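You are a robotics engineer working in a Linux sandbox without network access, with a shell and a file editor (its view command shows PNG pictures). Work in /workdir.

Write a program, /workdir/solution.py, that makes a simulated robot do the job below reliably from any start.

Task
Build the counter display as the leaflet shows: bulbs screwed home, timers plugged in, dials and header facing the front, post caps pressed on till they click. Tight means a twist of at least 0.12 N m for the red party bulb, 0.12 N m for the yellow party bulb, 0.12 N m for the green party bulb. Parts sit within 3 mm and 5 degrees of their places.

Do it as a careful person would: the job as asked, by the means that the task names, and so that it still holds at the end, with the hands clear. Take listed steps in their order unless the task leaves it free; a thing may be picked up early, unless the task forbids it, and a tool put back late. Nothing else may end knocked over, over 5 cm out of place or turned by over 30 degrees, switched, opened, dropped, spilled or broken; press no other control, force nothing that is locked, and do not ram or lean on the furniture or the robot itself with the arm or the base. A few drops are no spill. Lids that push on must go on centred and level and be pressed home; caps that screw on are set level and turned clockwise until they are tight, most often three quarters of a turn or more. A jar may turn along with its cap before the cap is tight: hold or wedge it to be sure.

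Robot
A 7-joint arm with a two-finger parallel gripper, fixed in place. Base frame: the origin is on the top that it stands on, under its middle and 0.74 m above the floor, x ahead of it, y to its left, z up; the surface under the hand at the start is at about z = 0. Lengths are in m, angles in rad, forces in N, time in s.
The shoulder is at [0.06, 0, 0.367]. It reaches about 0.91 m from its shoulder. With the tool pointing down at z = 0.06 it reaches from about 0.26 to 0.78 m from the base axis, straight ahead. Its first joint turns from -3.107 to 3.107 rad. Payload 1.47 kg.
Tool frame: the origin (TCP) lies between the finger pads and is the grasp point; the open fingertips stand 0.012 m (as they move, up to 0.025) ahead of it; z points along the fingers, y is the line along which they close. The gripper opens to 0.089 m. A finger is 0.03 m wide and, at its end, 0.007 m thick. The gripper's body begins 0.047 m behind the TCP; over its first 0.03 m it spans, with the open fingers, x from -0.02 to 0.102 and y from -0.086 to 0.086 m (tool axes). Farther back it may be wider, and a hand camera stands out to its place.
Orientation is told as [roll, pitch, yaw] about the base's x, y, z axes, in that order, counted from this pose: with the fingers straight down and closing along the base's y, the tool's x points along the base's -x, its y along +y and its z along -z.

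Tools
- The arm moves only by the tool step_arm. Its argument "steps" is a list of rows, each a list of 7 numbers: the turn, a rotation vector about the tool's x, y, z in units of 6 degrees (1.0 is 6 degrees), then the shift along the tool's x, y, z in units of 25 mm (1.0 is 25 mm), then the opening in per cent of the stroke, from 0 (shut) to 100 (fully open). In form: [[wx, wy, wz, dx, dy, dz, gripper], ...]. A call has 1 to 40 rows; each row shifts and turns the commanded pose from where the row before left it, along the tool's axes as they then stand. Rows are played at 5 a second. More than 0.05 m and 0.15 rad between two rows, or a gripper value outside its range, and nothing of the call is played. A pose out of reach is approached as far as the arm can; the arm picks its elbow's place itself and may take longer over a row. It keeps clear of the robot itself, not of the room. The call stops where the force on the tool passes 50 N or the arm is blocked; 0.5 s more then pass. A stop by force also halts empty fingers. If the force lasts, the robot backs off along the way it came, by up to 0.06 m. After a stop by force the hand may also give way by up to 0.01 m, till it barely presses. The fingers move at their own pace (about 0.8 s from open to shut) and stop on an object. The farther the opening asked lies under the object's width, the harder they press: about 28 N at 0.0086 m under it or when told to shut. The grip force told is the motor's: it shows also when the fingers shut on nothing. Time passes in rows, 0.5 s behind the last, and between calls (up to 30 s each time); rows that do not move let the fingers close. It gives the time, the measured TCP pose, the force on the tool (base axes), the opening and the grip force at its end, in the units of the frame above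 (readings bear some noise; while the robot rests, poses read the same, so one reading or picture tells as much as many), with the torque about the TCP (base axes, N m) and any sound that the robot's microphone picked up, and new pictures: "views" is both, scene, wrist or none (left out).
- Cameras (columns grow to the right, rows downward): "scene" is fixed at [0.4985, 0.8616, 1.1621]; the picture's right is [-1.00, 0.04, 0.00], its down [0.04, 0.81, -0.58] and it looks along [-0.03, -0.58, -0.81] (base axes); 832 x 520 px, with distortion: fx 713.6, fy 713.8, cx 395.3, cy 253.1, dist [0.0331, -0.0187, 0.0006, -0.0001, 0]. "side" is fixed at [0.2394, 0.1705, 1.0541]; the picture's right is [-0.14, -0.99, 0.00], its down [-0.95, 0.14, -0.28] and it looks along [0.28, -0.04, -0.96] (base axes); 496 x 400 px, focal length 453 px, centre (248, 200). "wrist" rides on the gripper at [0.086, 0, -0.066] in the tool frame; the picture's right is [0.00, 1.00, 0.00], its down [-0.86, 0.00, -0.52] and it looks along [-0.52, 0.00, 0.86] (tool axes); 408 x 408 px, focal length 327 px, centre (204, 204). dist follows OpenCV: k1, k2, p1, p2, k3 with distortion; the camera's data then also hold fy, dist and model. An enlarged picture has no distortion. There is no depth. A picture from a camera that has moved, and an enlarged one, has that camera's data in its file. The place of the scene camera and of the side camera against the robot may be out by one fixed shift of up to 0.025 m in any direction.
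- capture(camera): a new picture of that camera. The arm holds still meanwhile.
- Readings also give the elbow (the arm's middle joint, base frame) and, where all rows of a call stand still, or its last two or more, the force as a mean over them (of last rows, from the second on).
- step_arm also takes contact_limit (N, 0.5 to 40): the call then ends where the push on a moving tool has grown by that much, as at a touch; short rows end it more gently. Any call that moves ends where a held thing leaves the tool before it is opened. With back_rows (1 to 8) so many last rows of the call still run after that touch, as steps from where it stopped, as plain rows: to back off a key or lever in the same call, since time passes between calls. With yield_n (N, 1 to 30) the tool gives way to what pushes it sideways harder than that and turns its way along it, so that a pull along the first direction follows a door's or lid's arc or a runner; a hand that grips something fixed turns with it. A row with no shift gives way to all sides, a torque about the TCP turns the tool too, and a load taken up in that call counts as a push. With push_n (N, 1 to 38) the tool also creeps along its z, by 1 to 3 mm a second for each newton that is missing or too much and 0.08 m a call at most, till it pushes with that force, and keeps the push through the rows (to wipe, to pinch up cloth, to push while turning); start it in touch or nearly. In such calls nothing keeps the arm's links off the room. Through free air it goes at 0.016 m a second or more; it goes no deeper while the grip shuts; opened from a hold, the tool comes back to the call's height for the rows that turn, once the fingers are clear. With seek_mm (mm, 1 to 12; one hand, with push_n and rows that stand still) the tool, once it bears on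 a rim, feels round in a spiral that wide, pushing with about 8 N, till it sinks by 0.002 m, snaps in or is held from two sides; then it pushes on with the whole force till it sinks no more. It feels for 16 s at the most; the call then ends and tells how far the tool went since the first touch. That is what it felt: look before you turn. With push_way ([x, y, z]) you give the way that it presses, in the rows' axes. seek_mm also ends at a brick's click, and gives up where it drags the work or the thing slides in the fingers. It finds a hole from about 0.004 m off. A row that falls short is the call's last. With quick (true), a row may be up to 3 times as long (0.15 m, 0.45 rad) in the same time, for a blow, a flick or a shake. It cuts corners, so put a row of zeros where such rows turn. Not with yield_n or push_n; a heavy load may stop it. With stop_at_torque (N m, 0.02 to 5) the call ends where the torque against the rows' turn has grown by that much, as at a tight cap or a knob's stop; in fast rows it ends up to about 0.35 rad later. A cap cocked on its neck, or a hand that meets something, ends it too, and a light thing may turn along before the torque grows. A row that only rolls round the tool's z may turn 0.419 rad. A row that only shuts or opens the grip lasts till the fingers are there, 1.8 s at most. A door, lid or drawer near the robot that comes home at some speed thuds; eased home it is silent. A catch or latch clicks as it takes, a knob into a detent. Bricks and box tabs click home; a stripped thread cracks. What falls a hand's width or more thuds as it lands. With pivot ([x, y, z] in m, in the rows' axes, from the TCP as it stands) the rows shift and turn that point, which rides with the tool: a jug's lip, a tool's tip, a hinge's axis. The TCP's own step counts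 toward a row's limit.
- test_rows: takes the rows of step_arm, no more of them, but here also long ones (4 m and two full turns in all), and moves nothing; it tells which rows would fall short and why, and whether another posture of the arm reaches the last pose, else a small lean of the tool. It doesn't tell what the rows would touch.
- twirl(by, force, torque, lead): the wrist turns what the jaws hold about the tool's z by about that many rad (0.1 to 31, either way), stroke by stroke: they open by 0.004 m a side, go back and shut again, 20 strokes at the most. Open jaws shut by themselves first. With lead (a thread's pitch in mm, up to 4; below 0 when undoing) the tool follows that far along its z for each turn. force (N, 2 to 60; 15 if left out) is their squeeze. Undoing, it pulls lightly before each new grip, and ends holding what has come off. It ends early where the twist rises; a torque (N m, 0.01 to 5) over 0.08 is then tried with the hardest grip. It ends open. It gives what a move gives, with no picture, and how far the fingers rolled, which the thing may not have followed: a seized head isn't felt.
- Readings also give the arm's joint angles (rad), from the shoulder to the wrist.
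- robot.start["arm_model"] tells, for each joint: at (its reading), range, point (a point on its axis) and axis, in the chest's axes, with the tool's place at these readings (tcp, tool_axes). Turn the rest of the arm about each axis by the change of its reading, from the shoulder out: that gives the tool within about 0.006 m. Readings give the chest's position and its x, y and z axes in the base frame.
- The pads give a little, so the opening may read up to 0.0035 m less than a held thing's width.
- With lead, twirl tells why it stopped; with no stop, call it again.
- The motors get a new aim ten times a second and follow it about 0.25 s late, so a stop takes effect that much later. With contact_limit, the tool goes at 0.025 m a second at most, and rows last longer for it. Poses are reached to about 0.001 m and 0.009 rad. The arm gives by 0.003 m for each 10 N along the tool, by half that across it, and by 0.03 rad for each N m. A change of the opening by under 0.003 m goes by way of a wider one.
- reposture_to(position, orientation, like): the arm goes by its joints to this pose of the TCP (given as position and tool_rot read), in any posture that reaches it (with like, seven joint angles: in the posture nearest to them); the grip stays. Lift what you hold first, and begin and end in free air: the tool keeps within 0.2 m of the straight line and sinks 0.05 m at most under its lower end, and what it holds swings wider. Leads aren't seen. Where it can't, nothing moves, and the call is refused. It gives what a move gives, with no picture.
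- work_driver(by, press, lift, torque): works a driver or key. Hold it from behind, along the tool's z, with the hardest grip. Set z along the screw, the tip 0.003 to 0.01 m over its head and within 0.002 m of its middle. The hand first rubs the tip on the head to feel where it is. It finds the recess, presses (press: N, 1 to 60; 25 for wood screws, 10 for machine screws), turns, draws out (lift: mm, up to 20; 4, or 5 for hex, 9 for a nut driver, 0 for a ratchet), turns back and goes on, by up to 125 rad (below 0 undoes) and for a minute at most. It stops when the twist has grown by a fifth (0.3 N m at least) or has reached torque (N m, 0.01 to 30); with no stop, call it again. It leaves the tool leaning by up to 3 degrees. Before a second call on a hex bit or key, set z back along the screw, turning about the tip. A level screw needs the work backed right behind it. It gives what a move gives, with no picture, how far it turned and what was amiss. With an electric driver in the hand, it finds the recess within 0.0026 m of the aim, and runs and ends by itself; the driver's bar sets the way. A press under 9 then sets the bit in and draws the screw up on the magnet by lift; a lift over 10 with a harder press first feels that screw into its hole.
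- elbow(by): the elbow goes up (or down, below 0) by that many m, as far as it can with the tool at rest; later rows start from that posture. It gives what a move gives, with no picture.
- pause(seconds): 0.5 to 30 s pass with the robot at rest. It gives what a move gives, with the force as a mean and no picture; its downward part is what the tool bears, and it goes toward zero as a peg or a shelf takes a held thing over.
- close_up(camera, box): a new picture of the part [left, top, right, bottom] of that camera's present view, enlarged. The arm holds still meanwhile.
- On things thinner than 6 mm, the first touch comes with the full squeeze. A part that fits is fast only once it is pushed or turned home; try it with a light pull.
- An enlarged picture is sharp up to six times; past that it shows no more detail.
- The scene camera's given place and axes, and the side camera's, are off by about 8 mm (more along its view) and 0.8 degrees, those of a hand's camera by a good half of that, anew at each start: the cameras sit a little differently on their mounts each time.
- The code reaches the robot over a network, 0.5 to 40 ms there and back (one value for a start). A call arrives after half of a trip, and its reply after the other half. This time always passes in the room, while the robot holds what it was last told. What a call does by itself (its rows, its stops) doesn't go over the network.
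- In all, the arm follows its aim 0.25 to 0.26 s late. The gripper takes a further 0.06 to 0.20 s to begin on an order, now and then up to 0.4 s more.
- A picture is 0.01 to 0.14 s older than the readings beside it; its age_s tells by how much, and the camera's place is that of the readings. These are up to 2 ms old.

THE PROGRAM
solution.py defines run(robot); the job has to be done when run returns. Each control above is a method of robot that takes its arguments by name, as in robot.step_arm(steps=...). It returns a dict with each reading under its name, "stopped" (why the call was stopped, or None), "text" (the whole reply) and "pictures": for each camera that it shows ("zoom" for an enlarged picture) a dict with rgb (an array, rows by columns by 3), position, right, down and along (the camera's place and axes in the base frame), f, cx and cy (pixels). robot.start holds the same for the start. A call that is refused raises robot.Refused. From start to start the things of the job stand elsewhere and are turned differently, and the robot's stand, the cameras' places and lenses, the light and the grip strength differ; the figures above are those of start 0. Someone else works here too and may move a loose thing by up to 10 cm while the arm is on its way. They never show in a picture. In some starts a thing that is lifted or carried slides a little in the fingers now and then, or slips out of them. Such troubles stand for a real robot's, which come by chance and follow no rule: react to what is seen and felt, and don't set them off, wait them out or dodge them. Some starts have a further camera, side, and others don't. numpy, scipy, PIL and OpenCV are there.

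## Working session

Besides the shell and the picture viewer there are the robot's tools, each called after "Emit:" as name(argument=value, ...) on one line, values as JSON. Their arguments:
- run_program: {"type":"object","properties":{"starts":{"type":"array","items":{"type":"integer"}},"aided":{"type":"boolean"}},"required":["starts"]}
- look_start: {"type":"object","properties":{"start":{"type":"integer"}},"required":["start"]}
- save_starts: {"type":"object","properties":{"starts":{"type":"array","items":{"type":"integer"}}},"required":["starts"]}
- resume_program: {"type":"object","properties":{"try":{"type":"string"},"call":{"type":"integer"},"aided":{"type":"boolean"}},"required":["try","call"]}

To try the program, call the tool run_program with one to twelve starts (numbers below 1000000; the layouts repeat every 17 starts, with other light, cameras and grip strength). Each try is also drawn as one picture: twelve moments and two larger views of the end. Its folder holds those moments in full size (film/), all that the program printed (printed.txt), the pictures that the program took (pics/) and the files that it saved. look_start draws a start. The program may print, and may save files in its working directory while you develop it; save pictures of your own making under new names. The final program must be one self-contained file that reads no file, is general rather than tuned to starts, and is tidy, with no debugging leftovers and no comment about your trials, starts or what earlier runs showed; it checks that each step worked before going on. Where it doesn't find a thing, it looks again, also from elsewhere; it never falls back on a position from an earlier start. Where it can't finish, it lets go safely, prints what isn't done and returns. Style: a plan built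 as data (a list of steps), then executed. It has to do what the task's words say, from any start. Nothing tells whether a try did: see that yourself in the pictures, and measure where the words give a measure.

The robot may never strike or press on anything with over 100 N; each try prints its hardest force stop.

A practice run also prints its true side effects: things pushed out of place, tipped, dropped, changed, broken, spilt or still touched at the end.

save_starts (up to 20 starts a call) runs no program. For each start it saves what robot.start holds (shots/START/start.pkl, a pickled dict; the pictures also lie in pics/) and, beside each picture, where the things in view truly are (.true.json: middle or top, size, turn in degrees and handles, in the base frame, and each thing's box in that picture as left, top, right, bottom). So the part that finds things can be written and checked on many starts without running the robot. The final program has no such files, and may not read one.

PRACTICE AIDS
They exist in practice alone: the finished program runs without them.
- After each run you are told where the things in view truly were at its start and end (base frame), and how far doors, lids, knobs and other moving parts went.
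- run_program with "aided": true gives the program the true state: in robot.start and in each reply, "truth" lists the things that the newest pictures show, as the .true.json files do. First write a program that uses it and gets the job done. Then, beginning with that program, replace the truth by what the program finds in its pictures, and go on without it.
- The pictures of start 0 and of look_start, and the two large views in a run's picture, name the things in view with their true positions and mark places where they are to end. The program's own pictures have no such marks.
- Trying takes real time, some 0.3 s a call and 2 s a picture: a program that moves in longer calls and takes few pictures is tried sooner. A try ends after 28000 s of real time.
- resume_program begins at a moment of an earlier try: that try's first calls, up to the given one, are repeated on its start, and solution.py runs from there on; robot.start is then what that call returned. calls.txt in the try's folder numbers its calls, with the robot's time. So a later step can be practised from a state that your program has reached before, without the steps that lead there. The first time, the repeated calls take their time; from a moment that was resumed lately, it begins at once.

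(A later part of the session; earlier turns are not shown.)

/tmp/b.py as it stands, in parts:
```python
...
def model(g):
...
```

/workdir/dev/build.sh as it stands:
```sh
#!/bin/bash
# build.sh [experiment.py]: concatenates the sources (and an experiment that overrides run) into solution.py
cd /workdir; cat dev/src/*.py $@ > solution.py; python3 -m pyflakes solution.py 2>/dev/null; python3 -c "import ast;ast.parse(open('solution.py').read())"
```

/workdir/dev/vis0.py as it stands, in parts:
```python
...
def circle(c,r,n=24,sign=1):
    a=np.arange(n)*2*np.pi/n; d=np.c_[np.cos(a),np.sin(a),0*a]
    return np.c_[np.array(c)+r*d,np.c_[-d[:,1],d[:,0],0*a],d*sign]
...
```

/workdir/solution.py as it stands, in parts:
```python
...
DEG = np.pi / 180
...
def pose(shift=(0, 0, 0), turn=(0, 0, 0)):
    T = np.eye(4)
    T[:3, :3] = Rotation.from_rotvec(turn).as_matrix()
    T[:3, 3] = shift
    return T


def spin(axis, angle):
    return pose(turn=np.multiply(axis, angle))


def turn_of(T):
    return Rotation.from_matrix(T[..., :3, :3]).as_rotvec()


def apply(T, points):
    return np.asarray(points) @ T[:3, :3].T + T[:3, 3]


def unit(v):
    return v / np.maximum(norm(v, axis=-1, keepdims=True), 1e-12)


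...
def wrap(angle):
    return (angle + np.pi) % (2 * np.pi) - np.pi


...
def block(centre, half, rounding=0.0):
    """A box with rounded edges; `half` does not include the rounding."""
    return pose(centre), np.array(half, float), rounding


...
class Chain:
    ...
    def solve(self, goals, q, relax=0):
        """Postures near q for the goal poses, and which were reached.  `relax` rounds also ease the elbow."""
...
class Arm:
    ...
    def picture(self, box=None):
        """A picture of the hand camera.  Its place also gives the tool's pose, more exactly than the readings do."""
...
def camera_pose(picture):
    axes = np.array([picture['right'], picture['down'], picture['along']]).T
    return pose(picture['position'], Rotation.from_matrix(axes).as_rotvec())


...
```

```bash
cd /workdir/dev/src; cat > 30_vision.py <<'E'
# ---------------------------------------------------------------- fitting shapes to pictures

BRIGHT = np.ones(3) / 3


class View:
    """A picture, its camera, and the blocks that may stand between the camera and what it looks at."""

    def __init__(self, picture, mount=np.eye(4), balance=1.0):
        self.rgb = (picture['rgb'] * balance).astype(np.float32)
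        self.size = np.array(self.rgb.shape[1::-1])
        self.given = camera_pose(picture)
        self.pose = self.given @ mount
        self.focal = np.array([picture['f'], picture.get('fy', picture['f'])])
        self.centre = np.array([picture['cx'], picture['cy']]) - 0.5
        self.bend = np.array(picture.get('dist', (0.0, 0.0)))[:2]
        self.screens = []

    def pixels(self, points):
        """Where points given in the camera's frame show."""
        flat = points[..., :2] / np.maximum(points[..., 2:], 1e-3)
        r2 = np.minimum((flat * flat).sum(-1, keepdims=True), 1)
        return self.centre + self.focal * flat * (1 + self.bend[0] * r2 + self.bend[1] * r2 * r2)

    def project(self, points):
        return self.pixels(apply(inv(self.pose), points))

    def ray(self, pixel):
        flat = (np.asarray(pixel) - self.centre) / self.focal
        r2 = flat @ flat
        return self.pose[:3, :3] @ unit(np.r_[flat / (1 + self.bend[0] * r2 + self.bend[1] * r2 * r2), 1])

    def on_level(self, pixel, height):
        eye, ray = self.pose[:3, 3], self.ray(pixel)
        return eye + ray * (height - eye[2]) / min(ray[2], -1e-3)

    def inside(self, pixels, border=1):
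        return ((pixels >= border) & (pixels <= self.size - 1 - border)).all(-1)

    def colours(self, pixels):
        flat = pixels.reshape(len(pixels), -1, 2).astype(np.float32)
        found = cv2.remap(self.rgb, flat, None, cv2.INTER_LINEAR, borderMode=cv2.BORDER_REPLICATE)
        return found.reshape(*pixels.shape[:-1], 3)

    def look_up(self, image, points):
        """Values of a one-channel image at points of the base frame; 0 outside the picture."""
        pixels = self.project(points)
        column, row = np.moveaxis(np.clip(np.rint(pixels), 0, self.size - 1).astype(int), -1, 0)
        return image[row, column] * self.inside(pixels)

    def sees(self, points):
        return self.inside(self.project(points), 3) & ~screened(self.pose[:3, 3], points, self.screens)

    def box_around(self, points, border=6):
        """A box for close_up that holds the points."""
        pixels = self.project(points)
        low, high = pixels.min(0) - border, pixels.max(0) + border
        half = np.minimum(self.size * max(((high - low) / self.size).max(), 1 / 6), self.size) / 2
        middle = np.clip((low + high) / 2, half, self.size - half)
        return np.rint(np.r_[middle - half, middle + half]).astype(int).tolist()


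def screened(eye, points, blocks):
    """Which of the points are hidden from the eye by a block."""
    hidden = np.zeros(len(points), bool)
    for B, half, rounding in blocks:
        origin, ways = apply(inv(B), eye), (points - eye) @ B[:3, :3]
        ways = np.where(np.abs(ways) < 1e-9, 1e-9, ways)
        near, far = np.sort([(-half - rounding - origin) / ways, (half + rounding - origin) / ways], axis=0)
        hidden |= np.maximum(near.max(1), 0) < np.minimum(far.min(1), 1 - 0.002 / norm(ways, axis=1))
    return hidden


# An edge is a row of 13 numbers: a point, the edge's direction there, a direction that leads out of the shape, the
# mix of red, green and blue that is stronger inside than outside, and 1 if that mix may just as well be weaker.

def edges(points, along, outward, mix, either=0):
    count = len(points)
    return np.hstack([np.broadcast_to(part, (count, width))
                      for part, width in ((points, 3), (along, 3), (outward, 3), (mix, 3), (either, 1))])


def line(a, b, outward, mix, count, trim=0.12, either=0):
    a, b = np.array(a, float), np.array(b, float)
    return edges(a + np.linspace(trim, 1 - trim, count)[:, None] * (b - a), unit(b - a), outward, mix, either)


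def ring(centre, radius, mix, count, normal=Z):
    first = unit(np.cross(normal, X if abs(normal[0]) < 0.9 else Y))
    angles = np.arange(count)[:, None] * 2 * np.pi / count
    outward = np.cos(angles) * first + np.sin(angles) * np.cross(normal, first)
    return edges(np.add(centre, radius * outward), np.cross(normal, outward), outward, mix)


def frame(centre, half_x, half_y, mix, count, trim=0.15):
    """The four sides of a level rectangle."""
    return np.vstack([line(np.add(centre, out - along), np.add(centre, out + along), unit(out), mix, count, trim)
                      for out, along in ((half_x * X, half_y * Y), (-half_x * X, half_y * Y),
                                         (half_y * Y, half_x * X), (-half_y * Y, half_x * X))])


def skyline(rim, eye):
    """Those edges of a top face whose side wall is turned away from the eye."""
    return rim[((rim[:, :3] - eye) * rim[:, 6:9]).sum(1) > -0.01]


def ball_outline(centre, radius, eye, mix, count):
    way, distance = unit(eye - centre), norm(eye - centre)
    return ring(centre + way * radius ** 2 / distance, radius * np.sqrt(1 - (radius / distance) ** 2), mix, count, way)


def box_outline(centre, half, eye, mix, spacing, rounding=0.0, either=0):
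    """The silhouette of a box; `half` includes the rounding."""
    found, axes, half = [], np.eye(3), np.array(half, float)
    for i, j, k in ((0, 1, 2), (1, 2, 0), (2, 0, 1)):
        for a, b in itertools.product((-1, 1), repeat=2):
            corner = np.add(centre, a * (half[j] - rounding) * axes[j] + b * (half[k] - rounding) * axes[k])
            way = eye - corner
            if (a * way[j] > rounding) != (b * way[k] > rounding):
                outward = unit(np.cross(axes[i], way))
                outward *= np.sign(outward @ (a * axes[j] + b * axes[k]))
                middle, reach = corner + rounding * outward, (half[i] - rounding) * axes[i]
                count = int(np.clip(2 * half[i] / spacing, 2, 24))
                found.append(line(middle - reach, middle + reach, outward, mix, count, max(0.3 / count, 0.04), either))
    return np.vstack(found)


def edge_pixels(view, shape, T):
    """Pixels of the edges of a shape that stands at T in the camera's frame, and their outward normals."""
    at = view.pixels(apply(T, shape[:, :3]))
    along = view.pixels(apply(T, shape[:, :3] + 1e-4 * shape[:, 3:6])) - at
    outward = view.pixels(apply(T, shape[:, :3] + 1e-4 * shape[:, 6:9])) - at
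    normals = unit(along[:, ::-1] * (1, -1))
    return at, normals * np.sign((normals * outward).sum(1))[:, None]


def contrasts(view, shape, at, normals, reach):
    """How strong an edge of the right kind is at each offset along the normals."""
    step = max(0.5, reach / 16)
    count = int(np.ceil(reach / step)) + 4
    offsets = np.arange(-count, count + 1) * step
    spots = at[:, None, None] + offsets[:, None, None] * normals[:, None, None] \
        + np.array([-1.2, 0, 1.2])[:, None] * (normals[:, ::-1] * (1, -1))[:, None, None]
    colours = view.colours(spots).mean(2)
    slope = -gaussian_filter1d(np.einsum('nkc,nc->nk', colours, shape[:, 9:12]), 1.6, axis=1, order=1) / step
    slope = np.where(shape[:, 12:] > 0, np.abs(slope), slope) * view.inside(spots[:, :, 1])
    level = 12 + colours.mean((1, 2))[:, None]
    return offsets[3:-3], (slope * max(1, step) / level)[:, 3:-3]


def best_shift(view, shape, at, normals, reach):
    """The shift of the whole outline, in pixels, that lays it best on the picture's edges."""
    step = max(1.0, reach / 14)
    span = np.arange(-reach, reach + step / 2, step)
    shifts = np.stack(np.meshgrid(span, span), -1).reshape(-1, 2)
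    spots, across = at[:, None] + shifts, (1.0 + step / 2) * normals[:, None]
    inner, outer = view.colours(spots - across), view.colours(spots + across)
    step_down = np.einsum('nkc,nc->nk', inner - outer, shape[:, 9:12]) / (12 + (inner + outer).mean(-1) / 2)
    step_down = np.where(shape[:, 12:] > 0, np.abs(step_down), step_down) * view.inside(spots)
    return shifts[np.clip(step_down, -0.1, 0.25).sum(0).argmax()]


def match_edges(view, outline, T, reach, slide=0.0):
    """Visible edge points of a shape at T in the camera's frame, their matches in the picture, and which are good."""
    shape = outline(inv(T)[:3, 3])
    shape = shape[view.sees(apply(view.pose @ T, shape[:, :3]))]
    if len(shape) < 4:
        return np.zeros((0, 3)), np.zeros((0, 2)), np.zeros((0, 2)), np.zeros(0, bool)
    at, normals = edge_pixels(view, shape, T)
    scale = view.focal[0] / np.median(apply(T, shape[:, :3])[:, 2])
    if slide:
        at = at + best_shift(view, shape, at, normals, slide * scale)
    offsets, strength = contrasts(view, shape, at, normals, max(1.5, reach * scale))
    peaks = (strength[:, 1:-1] >= strength[:, :-2]) & (strength[:, 1:-1] >= strength[:, 2:])
    best = (strength[:, 1:-1] * peaks * (1 - 0.5 * (offsets[1:-1] / offsets[-1]) ** 2)).argmax(1)
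    rows = np.arange(len(best))
    before, top, after = (strength[rows, best + i] for i in range(3))
    fraction = np.clip(0.5 * (before - after) / np.minimum(before - 2 * top + after, -1e-9), -0.5, 0.5)
    offset = offsets[best + 1] + fraction * (offsets[1] - offsets[0])
    return shape[:, :3], at + offset[:, None] * normals, normals, peaks[rows, best] & (top > 0.015)


@dataclass
class Fit:
    values: np.ndarray
    spread: np.ndarray
    support: float
    count: int


def fit(terms, spread, reaches, slide=0.0):
    """Parameters, starting from zero with the given spread, that lay outlines on pictures.

    A term is a view, an outline, and a function from the parameters to the shape's pose in that camera's frame.
    """
    spread = np.array(spread, float)
    values, tweak = np.zeros(len(spread)), np.eye(len(spread)) * 1e-6
    for turn, reach in enumerate(reaches):
        matches = [match_edges(view, outline, place(values), reach, slide if turn == 0 else 0)
                   for view, outline, place in terms]
        good = np.concatenate([match[3] for match in matches])
        metres = np.concatenate([apply(place(values), match[0])[:, 2] / view.focal[0]
                                 for (view, _, place), match in zip(terms, matches)])
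        noise = np.hypot(0.3, 6e-5 / metres)

        def misses(trial):
            return np.concatenate([((view.pixels(apply(place(trial), points)) - found) * normals).sum(1)
                                   for (view, _, place), (points, found, normals, _) in zip(terms, matches)])

        miss = misses(values)
        slopes = np.array([misses(values + change) - miss for change in tweak]).T * 1e6
        step = np.zeros(len(spread))
        for softness in ((8, 3, 1, 1) if turn == 0 and slide else (2, 1, 1, 1)):
            weights = good / noise ** 2 / (1 + ((miss + slopes @ step) / softness / (noise + 0.2 * reach / metres)) ** 2)
            normal = (slopes.T * weights) @ slopes + np.diag(spread ** -2)
            step = -np.linalg.solve(normal, (slopes.T * weights) @ miss + values / spread ** 2)
        values = values + step
    close = good & (np.abs(miss + slopes @ step) < 3 * noise)
    return Fit(values, np.sqrt(np.diag(inv(normal))), close.mean() if len(close) else 0.0, int(close.sum()))


def nudge(values):
    return pose(values[:3], values[3:6])


def fit_pose(views, outline, guess, shift, turn, reaches, slide=0.0):
    """The pose near the guess that fits the views; `shift` and `turn` are its spreads along the guess's own axes."""
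    terms = [(view, outline, lambda values, seen=inv(view.pose) @ guess: seen @ nudge(values)) for view in views]
    result = fit(terms, np.r_[np.broadcast_to(shift, 3), np.broadcast_to(turn, 3)], reaches, slide)
    return guess @ nudge(result.values), result


def ramp(values, low, high):
    return np.clip((values - low) / (high - low), 0, 1)


E
cat > 40_kit.py <<'E'
# ---------------------------------------------------------------- the plinth and the kit board, in the kit frame

BOARD_TOP, PLINTH_TOP = 0.009, 0.035
LAMPS = [np.array((x, 0.005, 0.0635)) for x in (-0.072, 0, 0.072)]
OUTLETS = [np.array((x, -0.022, 0.057)) for x in (-0.148, 0.148)]
SLOTS = [np.array((x, -0.066, 0.0442)) for x in (-0.072, 0, 0.072)]
SLEEVES = [np.array((x, 0.066, 0.070)) for x in (-0.12, 0.12)]


def standing(top, half_x, half_y, foot=0.0):
    return block((top[0], top[1], (top[2] + foot) / 2), (half_x, half_y, (top[2] - foot) / 2))


FITTINGS = ([standing(top, 0.013, 0.013) for top in LAMPS] + [standing(top, 0.03, 0.03) for top in OUTLETS]
            + [standing(top, 0.0286, 0.0051) for top in SLOTS] + [standing(top, 0.0123, 0.0123) for top in SLEEVES])
FIXTURES = (FITTINGS + [block((0, 0, BOARD_TOP - 0.1), (2, 2, 0.1)), standing((0, 0, PLINTH_TOP), 0.18, 0.085)]
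            + [standing((0.245, y, 0.031), 0.014, 0.014) for y in (-0.02, 0.07, 0.16)]
            + [standing((0.36, y + dy, 0.031), 0.024, 0.004) for y in (0.015, 0.145) for dy in (-0.03, 0.03)]
            + [standing((-0.325, y, 0.031), 0.013, 0.013) for y in (0.03, 0.13)])
BACKDROP = [(pose((0, 0.335, 0.125), -32 * DEG * X), np.array((0.215, 0.012, 0.17)), 0.0),
            block((0, 0.66, 0.5), (2, 0.2, 0.6))]

PLINTH_RIMS = np.vstack(
    [frame(top, 0.03, 0.03, BRIGHT, 8) for top in OUTLETS]
    + [frame(top, 0.0286, 0.0051, BRIGHT, 5, 0.25) for top in SLOTS]
    + [frame(top, 0.0123, 0.0123, BRIGHT, 5, 0.25) for top in SLEEVES]
    + [ring(top, 0.015, BRIGHT, 24) for top in LAMPS]
    + [ring((*top[:2], 0.040), 0.022, BRIGHT, 20) for top in LAMPS]
    + [frame((0, 0, PLINTH_TOP - 0.0005), 0.18, 0.085, -BRIGHT, 10, 0.05)])
PLINTH_HOLES = np.vstack([ring(top, 0.00745, -BRIGHT, 16) for top in LAMPS]
                         + [ring(top + x * X, 0.0029, -BRIGHT, 10) for top in OUTLETS for x in (-0.0095, 0.0095)])


def plinth_outline(eye):
    shape = np.vstack([skyline(PLINTH_RIMS, eye), PLINTH_HOLES])
    return shape[~screened(eye, shape[:, :3] + 0.001 * Z, FITTINGS)]


WHITE_SPOTS = np.array([top + (x, y, 0) for top in OUTLETS for x in (-0.02, 0.02) for y in (-0.02, 0, 0.02)]
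                       + [top + (x, 0, -0.008) for top in LAMPS for x in (-0.01, 0.01)]
                       + [top - 0.012 * Z for top in SLEEVES for _ in range(2)])
BLUE_SPOTS = np.array([(x, y, PLINTH_TOP) for x, y in itertools.chain(
    itertools.product((-0.09, -0.045, 0, 0.045, 0.09), (-0.042, 0.05, 0.074)),
    itertools.product((-0.166, 0.166), (-0.072, 0.04, 0.072)))])
BOARD_SPOTS = np.array([(x, y, 0.02) for x, y in itertools.chain(
    itertools.product((-0.15, -0.075, 0, 0.075, 0.15), (-0.11, 0.11)),
    itertools.product((-0.205, 0.205), (-0.06, 0, 0.06)))])


def plinth_guesses(view, count=4):
    """The likeliest poses of the kit, judged by the plinth's blue top and white fittings."""
    rgb = cv2.GaussianBlur(view.rgb, (0, 0), max(1.0, 0.003 * view.focal[0] / view.pose[2, 3]))
    blue = ramp((rgb[..., 2] - rgb[..., :2].max(-1)) / (rgb[..., 2] + 10), 0.06, 0.2)
    light = np.log(rgb.min(-1) + 5)
    white = ramp(light, *np.percentile(light, (35, 97)))
    span = np.arange(-0.9, 0.9, 0.008)
    places = np.stack(np.meshgrid(span, span, [0.0]), -1).reshape(-1, 3)
    around = np.array([(x, y, PLINTH_TOP) for x in (-0.05, 0, 0.05) for y in (-0.05, 0, 0.05)])
    blueness = view.look_up(blue, places[:, None] + around).mean(1)
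    places = places[np.argsort(-blueness)[:min(1500, max(1, (blueness > 0.25).sum()))]]
    angles, scores = np.arange(0, 360, 4) * DEG, []
    for angle in angles:
        def mean(image, spots):
            return view.look_up(image, places[:, None] + apply(spin(Z, angle), spots)).mean(1)
        scores.append(mean(blue - 0.5 * white, BLUE_SPOTS) + mean(white - blue, WHITE_SPOTS) - mean(blue, BOARD_SPOTS))
    scores, guesses = np.array(scores), []
    for _ in range(count):
        i, j = np.unravel_index(scores.argmax(), scores.shape)
        guesses.append(pose(places[j], angles[i] * Z))
        scores[np.ix_(np.abs(wrap(angles - angles[i])) < 0.3, norm(places - places[j], axis=1) < 0.04)] = -9
    return guesses


def find_plinth(view):
    """The kit's pose as one view shows it, or None."""
    fits = [fit_pose([view], plinth_outline, guess, (0.02, 0.02, 0.01), (0.01, 0.01, 0.1),
                     (0.007, 0.005, 0.003, 0.002, 0.001), slide=0.012) for guess in plinth_guesses(view)]
    found, result = max(fits, key=lambda pair: pair[1].count)
    if result.support < 0.35 or result.count < 80:
        return None
    level = view.on_level(view.project(apply(found, 0.05 * Z)), 0.05)
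    return pose((*level[:2], 0), np.arctan2(found[1, 0], found[0, 0]) * Z)


def calibrate(views, kit, mount, kit_spread, mount_spread, slide):
    """Refines the kit's pose and a camera's mount together, from pictures of the plinth."""
    terms = [(view, plinth_outline, lambda values, given=view.given:
              inv(given @ mount @ nudge(values[6:])) @ kit @ nudge(values)) for view in views]
    result = fit(terms, np.r_[kit_spread, mount_spread], (0.004, 0.003, 0.002, 0.001, 0.0006, 0.0006), slide)
    return kit @ nudge(result.values), mount @ nudge(result.values[6:]), result


def white_balance(view, kit):
    """Gains that turn the outlets' tops a neutral white."""
    spots = apply(kit, WHITE_SPOTS[:12])
    white = np.median(view.colours(view.project(spots[view.sees(spots)])), axis=0)
    return white.mean() / white


E
cd /workdir; dev/build.sh; cat > dev/util.py <<'E'
import sys,pickle,time,json,glob; sys.path.insert(0,'/workdir')
from solution import *
from PIL import Image
np.set_printoptions(suppress=True,precision=2,linewidth=170)
def draw(view,items,k=1,gamma=.7):
    im=cv2.resize((255*(view.rgb.clip(0,255)/255)**gamma).astype('uint8'),None,fx=k,fy=k,interpolation=cv2.INTER_CUBIC)
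    for outline,T in items:
        E=outline(apply(inv(T),view.pose[:3,3]));P=apply(T,E[:,:3])
        for (x,y),v in zip(view.project(P),view.sees(P)):
            if abs(x)<5000 and abs(y)<5000: cv2.circle(im,(int(((x+.5)*k-.5)*16),int(((y+.5)*k-.5)*16)),14,(255,0,255) if v else (0,200,255),-1,cv2.LINE_AA,4)
    return im
def tile(ims,cols,out='/tmp/m.png'):
    h=max(i.shape[0] for i in ims);w=max(i.shape[1] for i in ims);M=np.zeros((h*((len(ims)+cols-1)//cols),w*cols,3),'uint8')
    for n,i in enumerate(ims): M[n//cols*h:n//cols*h+i.shape[0],n%cols*w:n%cols*w+i.shape[1]]=i
    Image.fromarray(M).save(out)
LAYOUT={**{s:(.4429,.0806,-135) for s in(0,1,5,8,9,16)},**{s:(.4074,.0452,-135) for s in(6,10,11)},**{s:(.256,.12,-90) for s in(2,4)},**{s:(.256,.32,-90) for s in(3,12,13,15)},7:(.256,-.18,-90),14:(.256,.22,-90)}
def true_kit(s):
    x,y,a=LAYOUT[s%17];return pose((x,y,0),a*DEG*Z)
E
cat > /tmp/c.py <<'E'
import sys; sys.path.insert(0,'/workdir/dev')
from util import *
for s in range(17):
    st=pickle.load(open(f'/workdir/shots/{s}/start.pkl','rb'));out=[]
    for cam in('scene','side'):
        t=time.time();v=View(st['pictures'][cam]);K=find_plinth(v)
        if K is None: out.append('none');continue
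        d=inv(true_kit(s))@K
        _,r=fit_pose([v],plinth_outline,K,.02,.02,(.004,.002,.001,.001),.01)
        out.append(f'{cam} {d[:2,3]*1000} {turn_of(d)[2]/DEG:.1f} sup {r.support:.2f} {r.count} {time.time()-t:.1f}s')
    print(s,*out)
D='/workdir/runs/005_start9/'
for names in (['v00','v01','v02'],['v00','v01','v02','v04','v11'],['v00','v04','v11'],[f'v{i:02d}' for i in range(14)]):
    V=[View(pickle.load(open(D+n+'.pkl','rb'))[0]) for n in names];t=time.time()
    K,M,r=calibrate(V,true_kit(9),np.eye(4),(.01,.01,.002,.001,.001,.03),[.006]*3+[.012]*3,.012)
    print(K[:3,3]*1000,turn_of(K)/DEG,M[:3,3]*1000,turn_of(M)*1000,r.support,r.count,r.spread*1000,time.time()-t)
E
python3 /tmp/c.py
```

```text
0 scene [6.79 4.04] -0.2 sup 0.99 230 1.8s side [-15.21   0.68] 0.0 sup 0.94 255 1.6s
1 scene [-7.47  2.58] -0.8 sup 1.00 234 2.2s side [ 7.32 18.27] 0.1 sup 0.98 247 1.7s
2 scene [ -4.81 -15.82] -0.4 sup 1.00 237 2.3s side [-2.9  -5.96] 0.2 sup 0.96 241 1.9s
3 scene [22.91  2.23] 0.1 sup 1.00 231 2.0s side [ 6.01 -7.16] 0.3 sup 0.91 279 1.5s
4 scene [14.01 27.52] 1.0 sup 1.00 231 2.3s side [6.79 3.21] -0.2 sup 0.83 240 1.8s
5 scene [-5.66 -1.74] -0.4 sup 1.00 234 2.0s side [9.64 9.95] 0.6 sup 0.39 118 1.6s
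6 scene [10.91 -5.73] -0.1 sup 0.98 226 2.4s none
7 scene [-3.29 -3.6 ] 0.9 sup 1.00 233 3.5s side [12.11 12.47] 1.5 sup 0.75 200 2.1s
8 scene [18.95 -7.1 ] -1.0 sup 1.00 231 3.1s side [20.78 15.1 ] 0.1 sup 0.93 243 2.6s
9 scene [-10.22  26.05] 0.5 sup 1.00 237 3.1s side [-3.33  8.53] -0.2 sup 0.94 251 2.5s
10 scene [-9.53 11.85] 0.1 sup 1.00 232 3.5s side [-14.29   7.75] -0.7 sup 0.97 248 2.9s
11 scene [16.42 13.89] 0.2 sup 1.00 230 3.4s side [ 6.86 20.88] -0.1 sup 0.97 248 2.7s
12 scene [ 8.32 -7.48] -0.6 sup 0.99 228 3.5s side [4.62 5.29] 0.1 sup 0.82 215 2.2s
13 scene [-7.1 16.8] 0.1 sup 0.99 230 2.8s side [ 3.44 -5.04] -0.1 sup 0.97 259 2.5s
14 scene [179.83  -5.42] -0.3 sup 1.00 230 3.5s side [194.63   3.83] -0.1 sup 0.96 260 2.9s
15 scene [5.27 6.3 ] 0.1 sup 1.00 260 3.4s none
16 scene [15.65 -4.01] 0.0 sup 1.00 230 3.2s side [12.32 -0.66] -0.4 sup 0.93 249 2.4s
[442.73  80.88   1.59] [  -0.01    0.13 -135.  ] [ 2.28 -2.91 -3.88] [ 5.43 -7.13 -1.8 ] 0.9671052631578947 882 [0.03 0.04 0.26 0.74 0.47 6.28 0.46 0.21 0.25 0.56 1.2  6.25] 0.45325565338134766
[442.84  80.9    0.85] [  -0.08    0.11 -134.98] [ 1.58 -2.21 -3.46] [ 7.68 -5.28 -1.87] 0.9726989079563183 1247 [0.02 0.03 0.14 0.52 0.27 0.43 0.11 0.14 0.13 0.3  0.29 0.52] 0.6597037315368652
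[442.9   80.9    1.07] [  -0.06    0.09 -135.16] [ 1.32 -1.62 -3.78] [ 9.57 -5.57  1.34] 0.9717261904761905 653 [0.02 0.03 0.21 0.57 0.31 0.54 0.12 0.24 0.19 0.61 0.31 0.64] 0.3504798412322998
[442.81  80.92   0.24] [  -0.12    0.22 -135.04] [ 1.32 -2.67 -2.89] [ 6.92 -4.58 -0.73] 0.9546070460704607 2818 [0.01 0.02 0.05 0.31 0.16 0.1  0.03 0.05 0.05 0.14 0.13 0.11] 1.623633861541748
```

```bash
cd /workdir; sed -i 's/14:(.256,.22,-90)/14:(.256,.02,-90)/; s/(.4429,.0806,-135)/(.4428,.0809,-135)/' dev/util.py; cat > /tmp/c.py <<'E'
import sys; sys.path.insert(0,'/workdir/dev')
from util import *
from scipy.optimize import least_squares
D='/workdir/runs/005_start9/'
L=lambda n,M=np.eye(4):View(pickle.load(open(D+n+'.pkl','rb'))[0],M)
K,M,r=calibrate([L(f'v{i:02d}') for i in range(14)],true_kit(9),np.eye(4),(.01,.01,.0003,.0002,.0002,.03),[.006]*3+[.012]*3,.012)
print(K[:3,3]*1000,turn_of(K)/DEG,M[:3,3]*1000,turn_of(M)*1000)
pickle.dump((K,M),open('/tmp/km.pkl','wb'))
def shapefit(views,model,g,T,reaches=(.003,.002,.0012,.0008,.0006)):
    names=list(g);x=np.array([g[n] for n in names]);x0=x.copy()
    for reach in reaches:
        ms=[]
        for v in views:
            Tc=inv(v.pose)@T;eye=inv(Tc)[:3,3];E=model(dict(zip(names,x)),eye)
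            vis=v.sees(apply(T,E[:,:3]));p,f,n,ok=match_edges(v,lambda e:E,Tc,reach)
            if len(p): ms.append((v,Tc,eye,np.nonzero(vis)[0][ok],f[ok],n[ok],len(E)))
        def res(y):
            r=[]
            for v,Tc,eye,i,f,n,N in ms:
                E=model(dict(zip(names,y)),eye)
                r.append(((v.pixels(apply(Tc,E[i,:3]))-f)*n).sum(1) if len(E)==N else np.zeros(len(i)))
            return np.r_[np.concatenate(r),(y-x0)/.01]
        x=least_squares(res,x,loss='cauchy',f_scale=.5+reach*500,x_scale=1e-3,max_nfev=10).x
    print({n:round(v*1000,2) for n,v in zip(names,x.tolist())},np.median(abs(res(x))));return lambda eye:model(dict(zip(names,x)),eye)
def timer(g,eye):
    c=np.array([g['x'],g['y'],0])
    return np.vstack([ring(c+[0,g['dy'],g['dz']],g['dr'],-BRIGHT,40),*[ring(c+[s*g['hx'],g['hy'],g['tz']],g['hr'],-BRIGHT,12) for s in(-1,1)],ring(c+[0,g['hy'],g['tz']],g['cr'],-BRIGHT,20),
      box_outline(c+[0,0,(g['tz']+g['bz'])/2],(g['bx'],g['by'],(g['tz']-g['bz'])/2),eye,BRIGHT,.002,g['r'])])
V=[L(n,M) for n in('v14','v14z0','v15','v15z0','v16','v16z0')];T=K@pose((.36,.145,0))
m=shapefit(V,timer,dict(x=0,y=0,dy=-.02,dz=.068,dr=.022,hx=.01,hy=.023,tz=.063,hr=.0025,cr=.0165,bz=.032,bx=.026,by=.044,r=.004),T)
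ims=[draw(V[i],[(m,T)],1) for i in(1,3,5)]
V=[L(n,M) for n in('v14','v15','v16','v17','v17z0','v11')];T=K@pose((.245,.07,0))
m=shapefit(V,lambda g,eye:ball_outline(np.array([g['x'],g['y'],g['z']]),g['r'],eye,(-1,1,0),40),dict(x=0,y=0,z=.0645,r=.0225),T)
ims.append(draw(V[4],[(m,T)]))
V=[L(n,M) for n in('v18','v20','v21','v22','v24')];T=K@pose((-.31,-.045,0))
m=shapefit(V,lambda g,eye:box_outline((g['x'],g['y'],g['z']),(g['h'],g['h'],g['hz']),eye,(1,-1,0),.002,.001),dict(x=0,y=0,z=.018,h=.0115,hz=.009),T)
ims.append(draw(V[0],[(m,T)]))
V=[L(n,M) for n in('v18','v20','v21','v22','v24','v03','v03z0')];T=K@pose((-.245,.045,0))
m=shapefit(V,lambda g,eye:box_outline((g['x'],g['y'],g['z']),(g['hx'],g['hy'],g['hz']),eye,(-1,1,0),.002),dict(x=0,y=0,z=.027,hx=.025,hy=.0015,hz=.018),T)
ims.append(draw(V[0],[(m,T)]))
tile(ims,3)
E
python3 /tmp/c.py
```

```text
[442.91  80.83   0.26] [  -0.03    0.04 -135.04] [ 1.32 -2.61 -2.87] [ 7.14 -4.58 -0.7 ]
{'x': 0.0, 'y': -19.84, 'dy': 22.01, 'dz': 67.99, 'dr': 22.0, 'hx': 10.0, 'hy': 43.06, 'tz': 63.0, 'hr': 2.5, 'cr': 16.5, 'bz': 32.0, 'bx': 26.0, 'by': 15.43, 'r': 4.0} 0.0
{'x': -0.4, 'y': 0.14, 'z': 65.8, 'r': 22.04} 0.331262835485614
{'x': 0.0, 'y': -0.0, 'z': 18.0, 'h': 11.5, 'hz': 9.0} 0.0
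{'x': -0.02, 'y': -0.0, 'z': 27.04, 'hx': 24.95, 'hy': 1.51, 'hz': 17.95} 0.0
```

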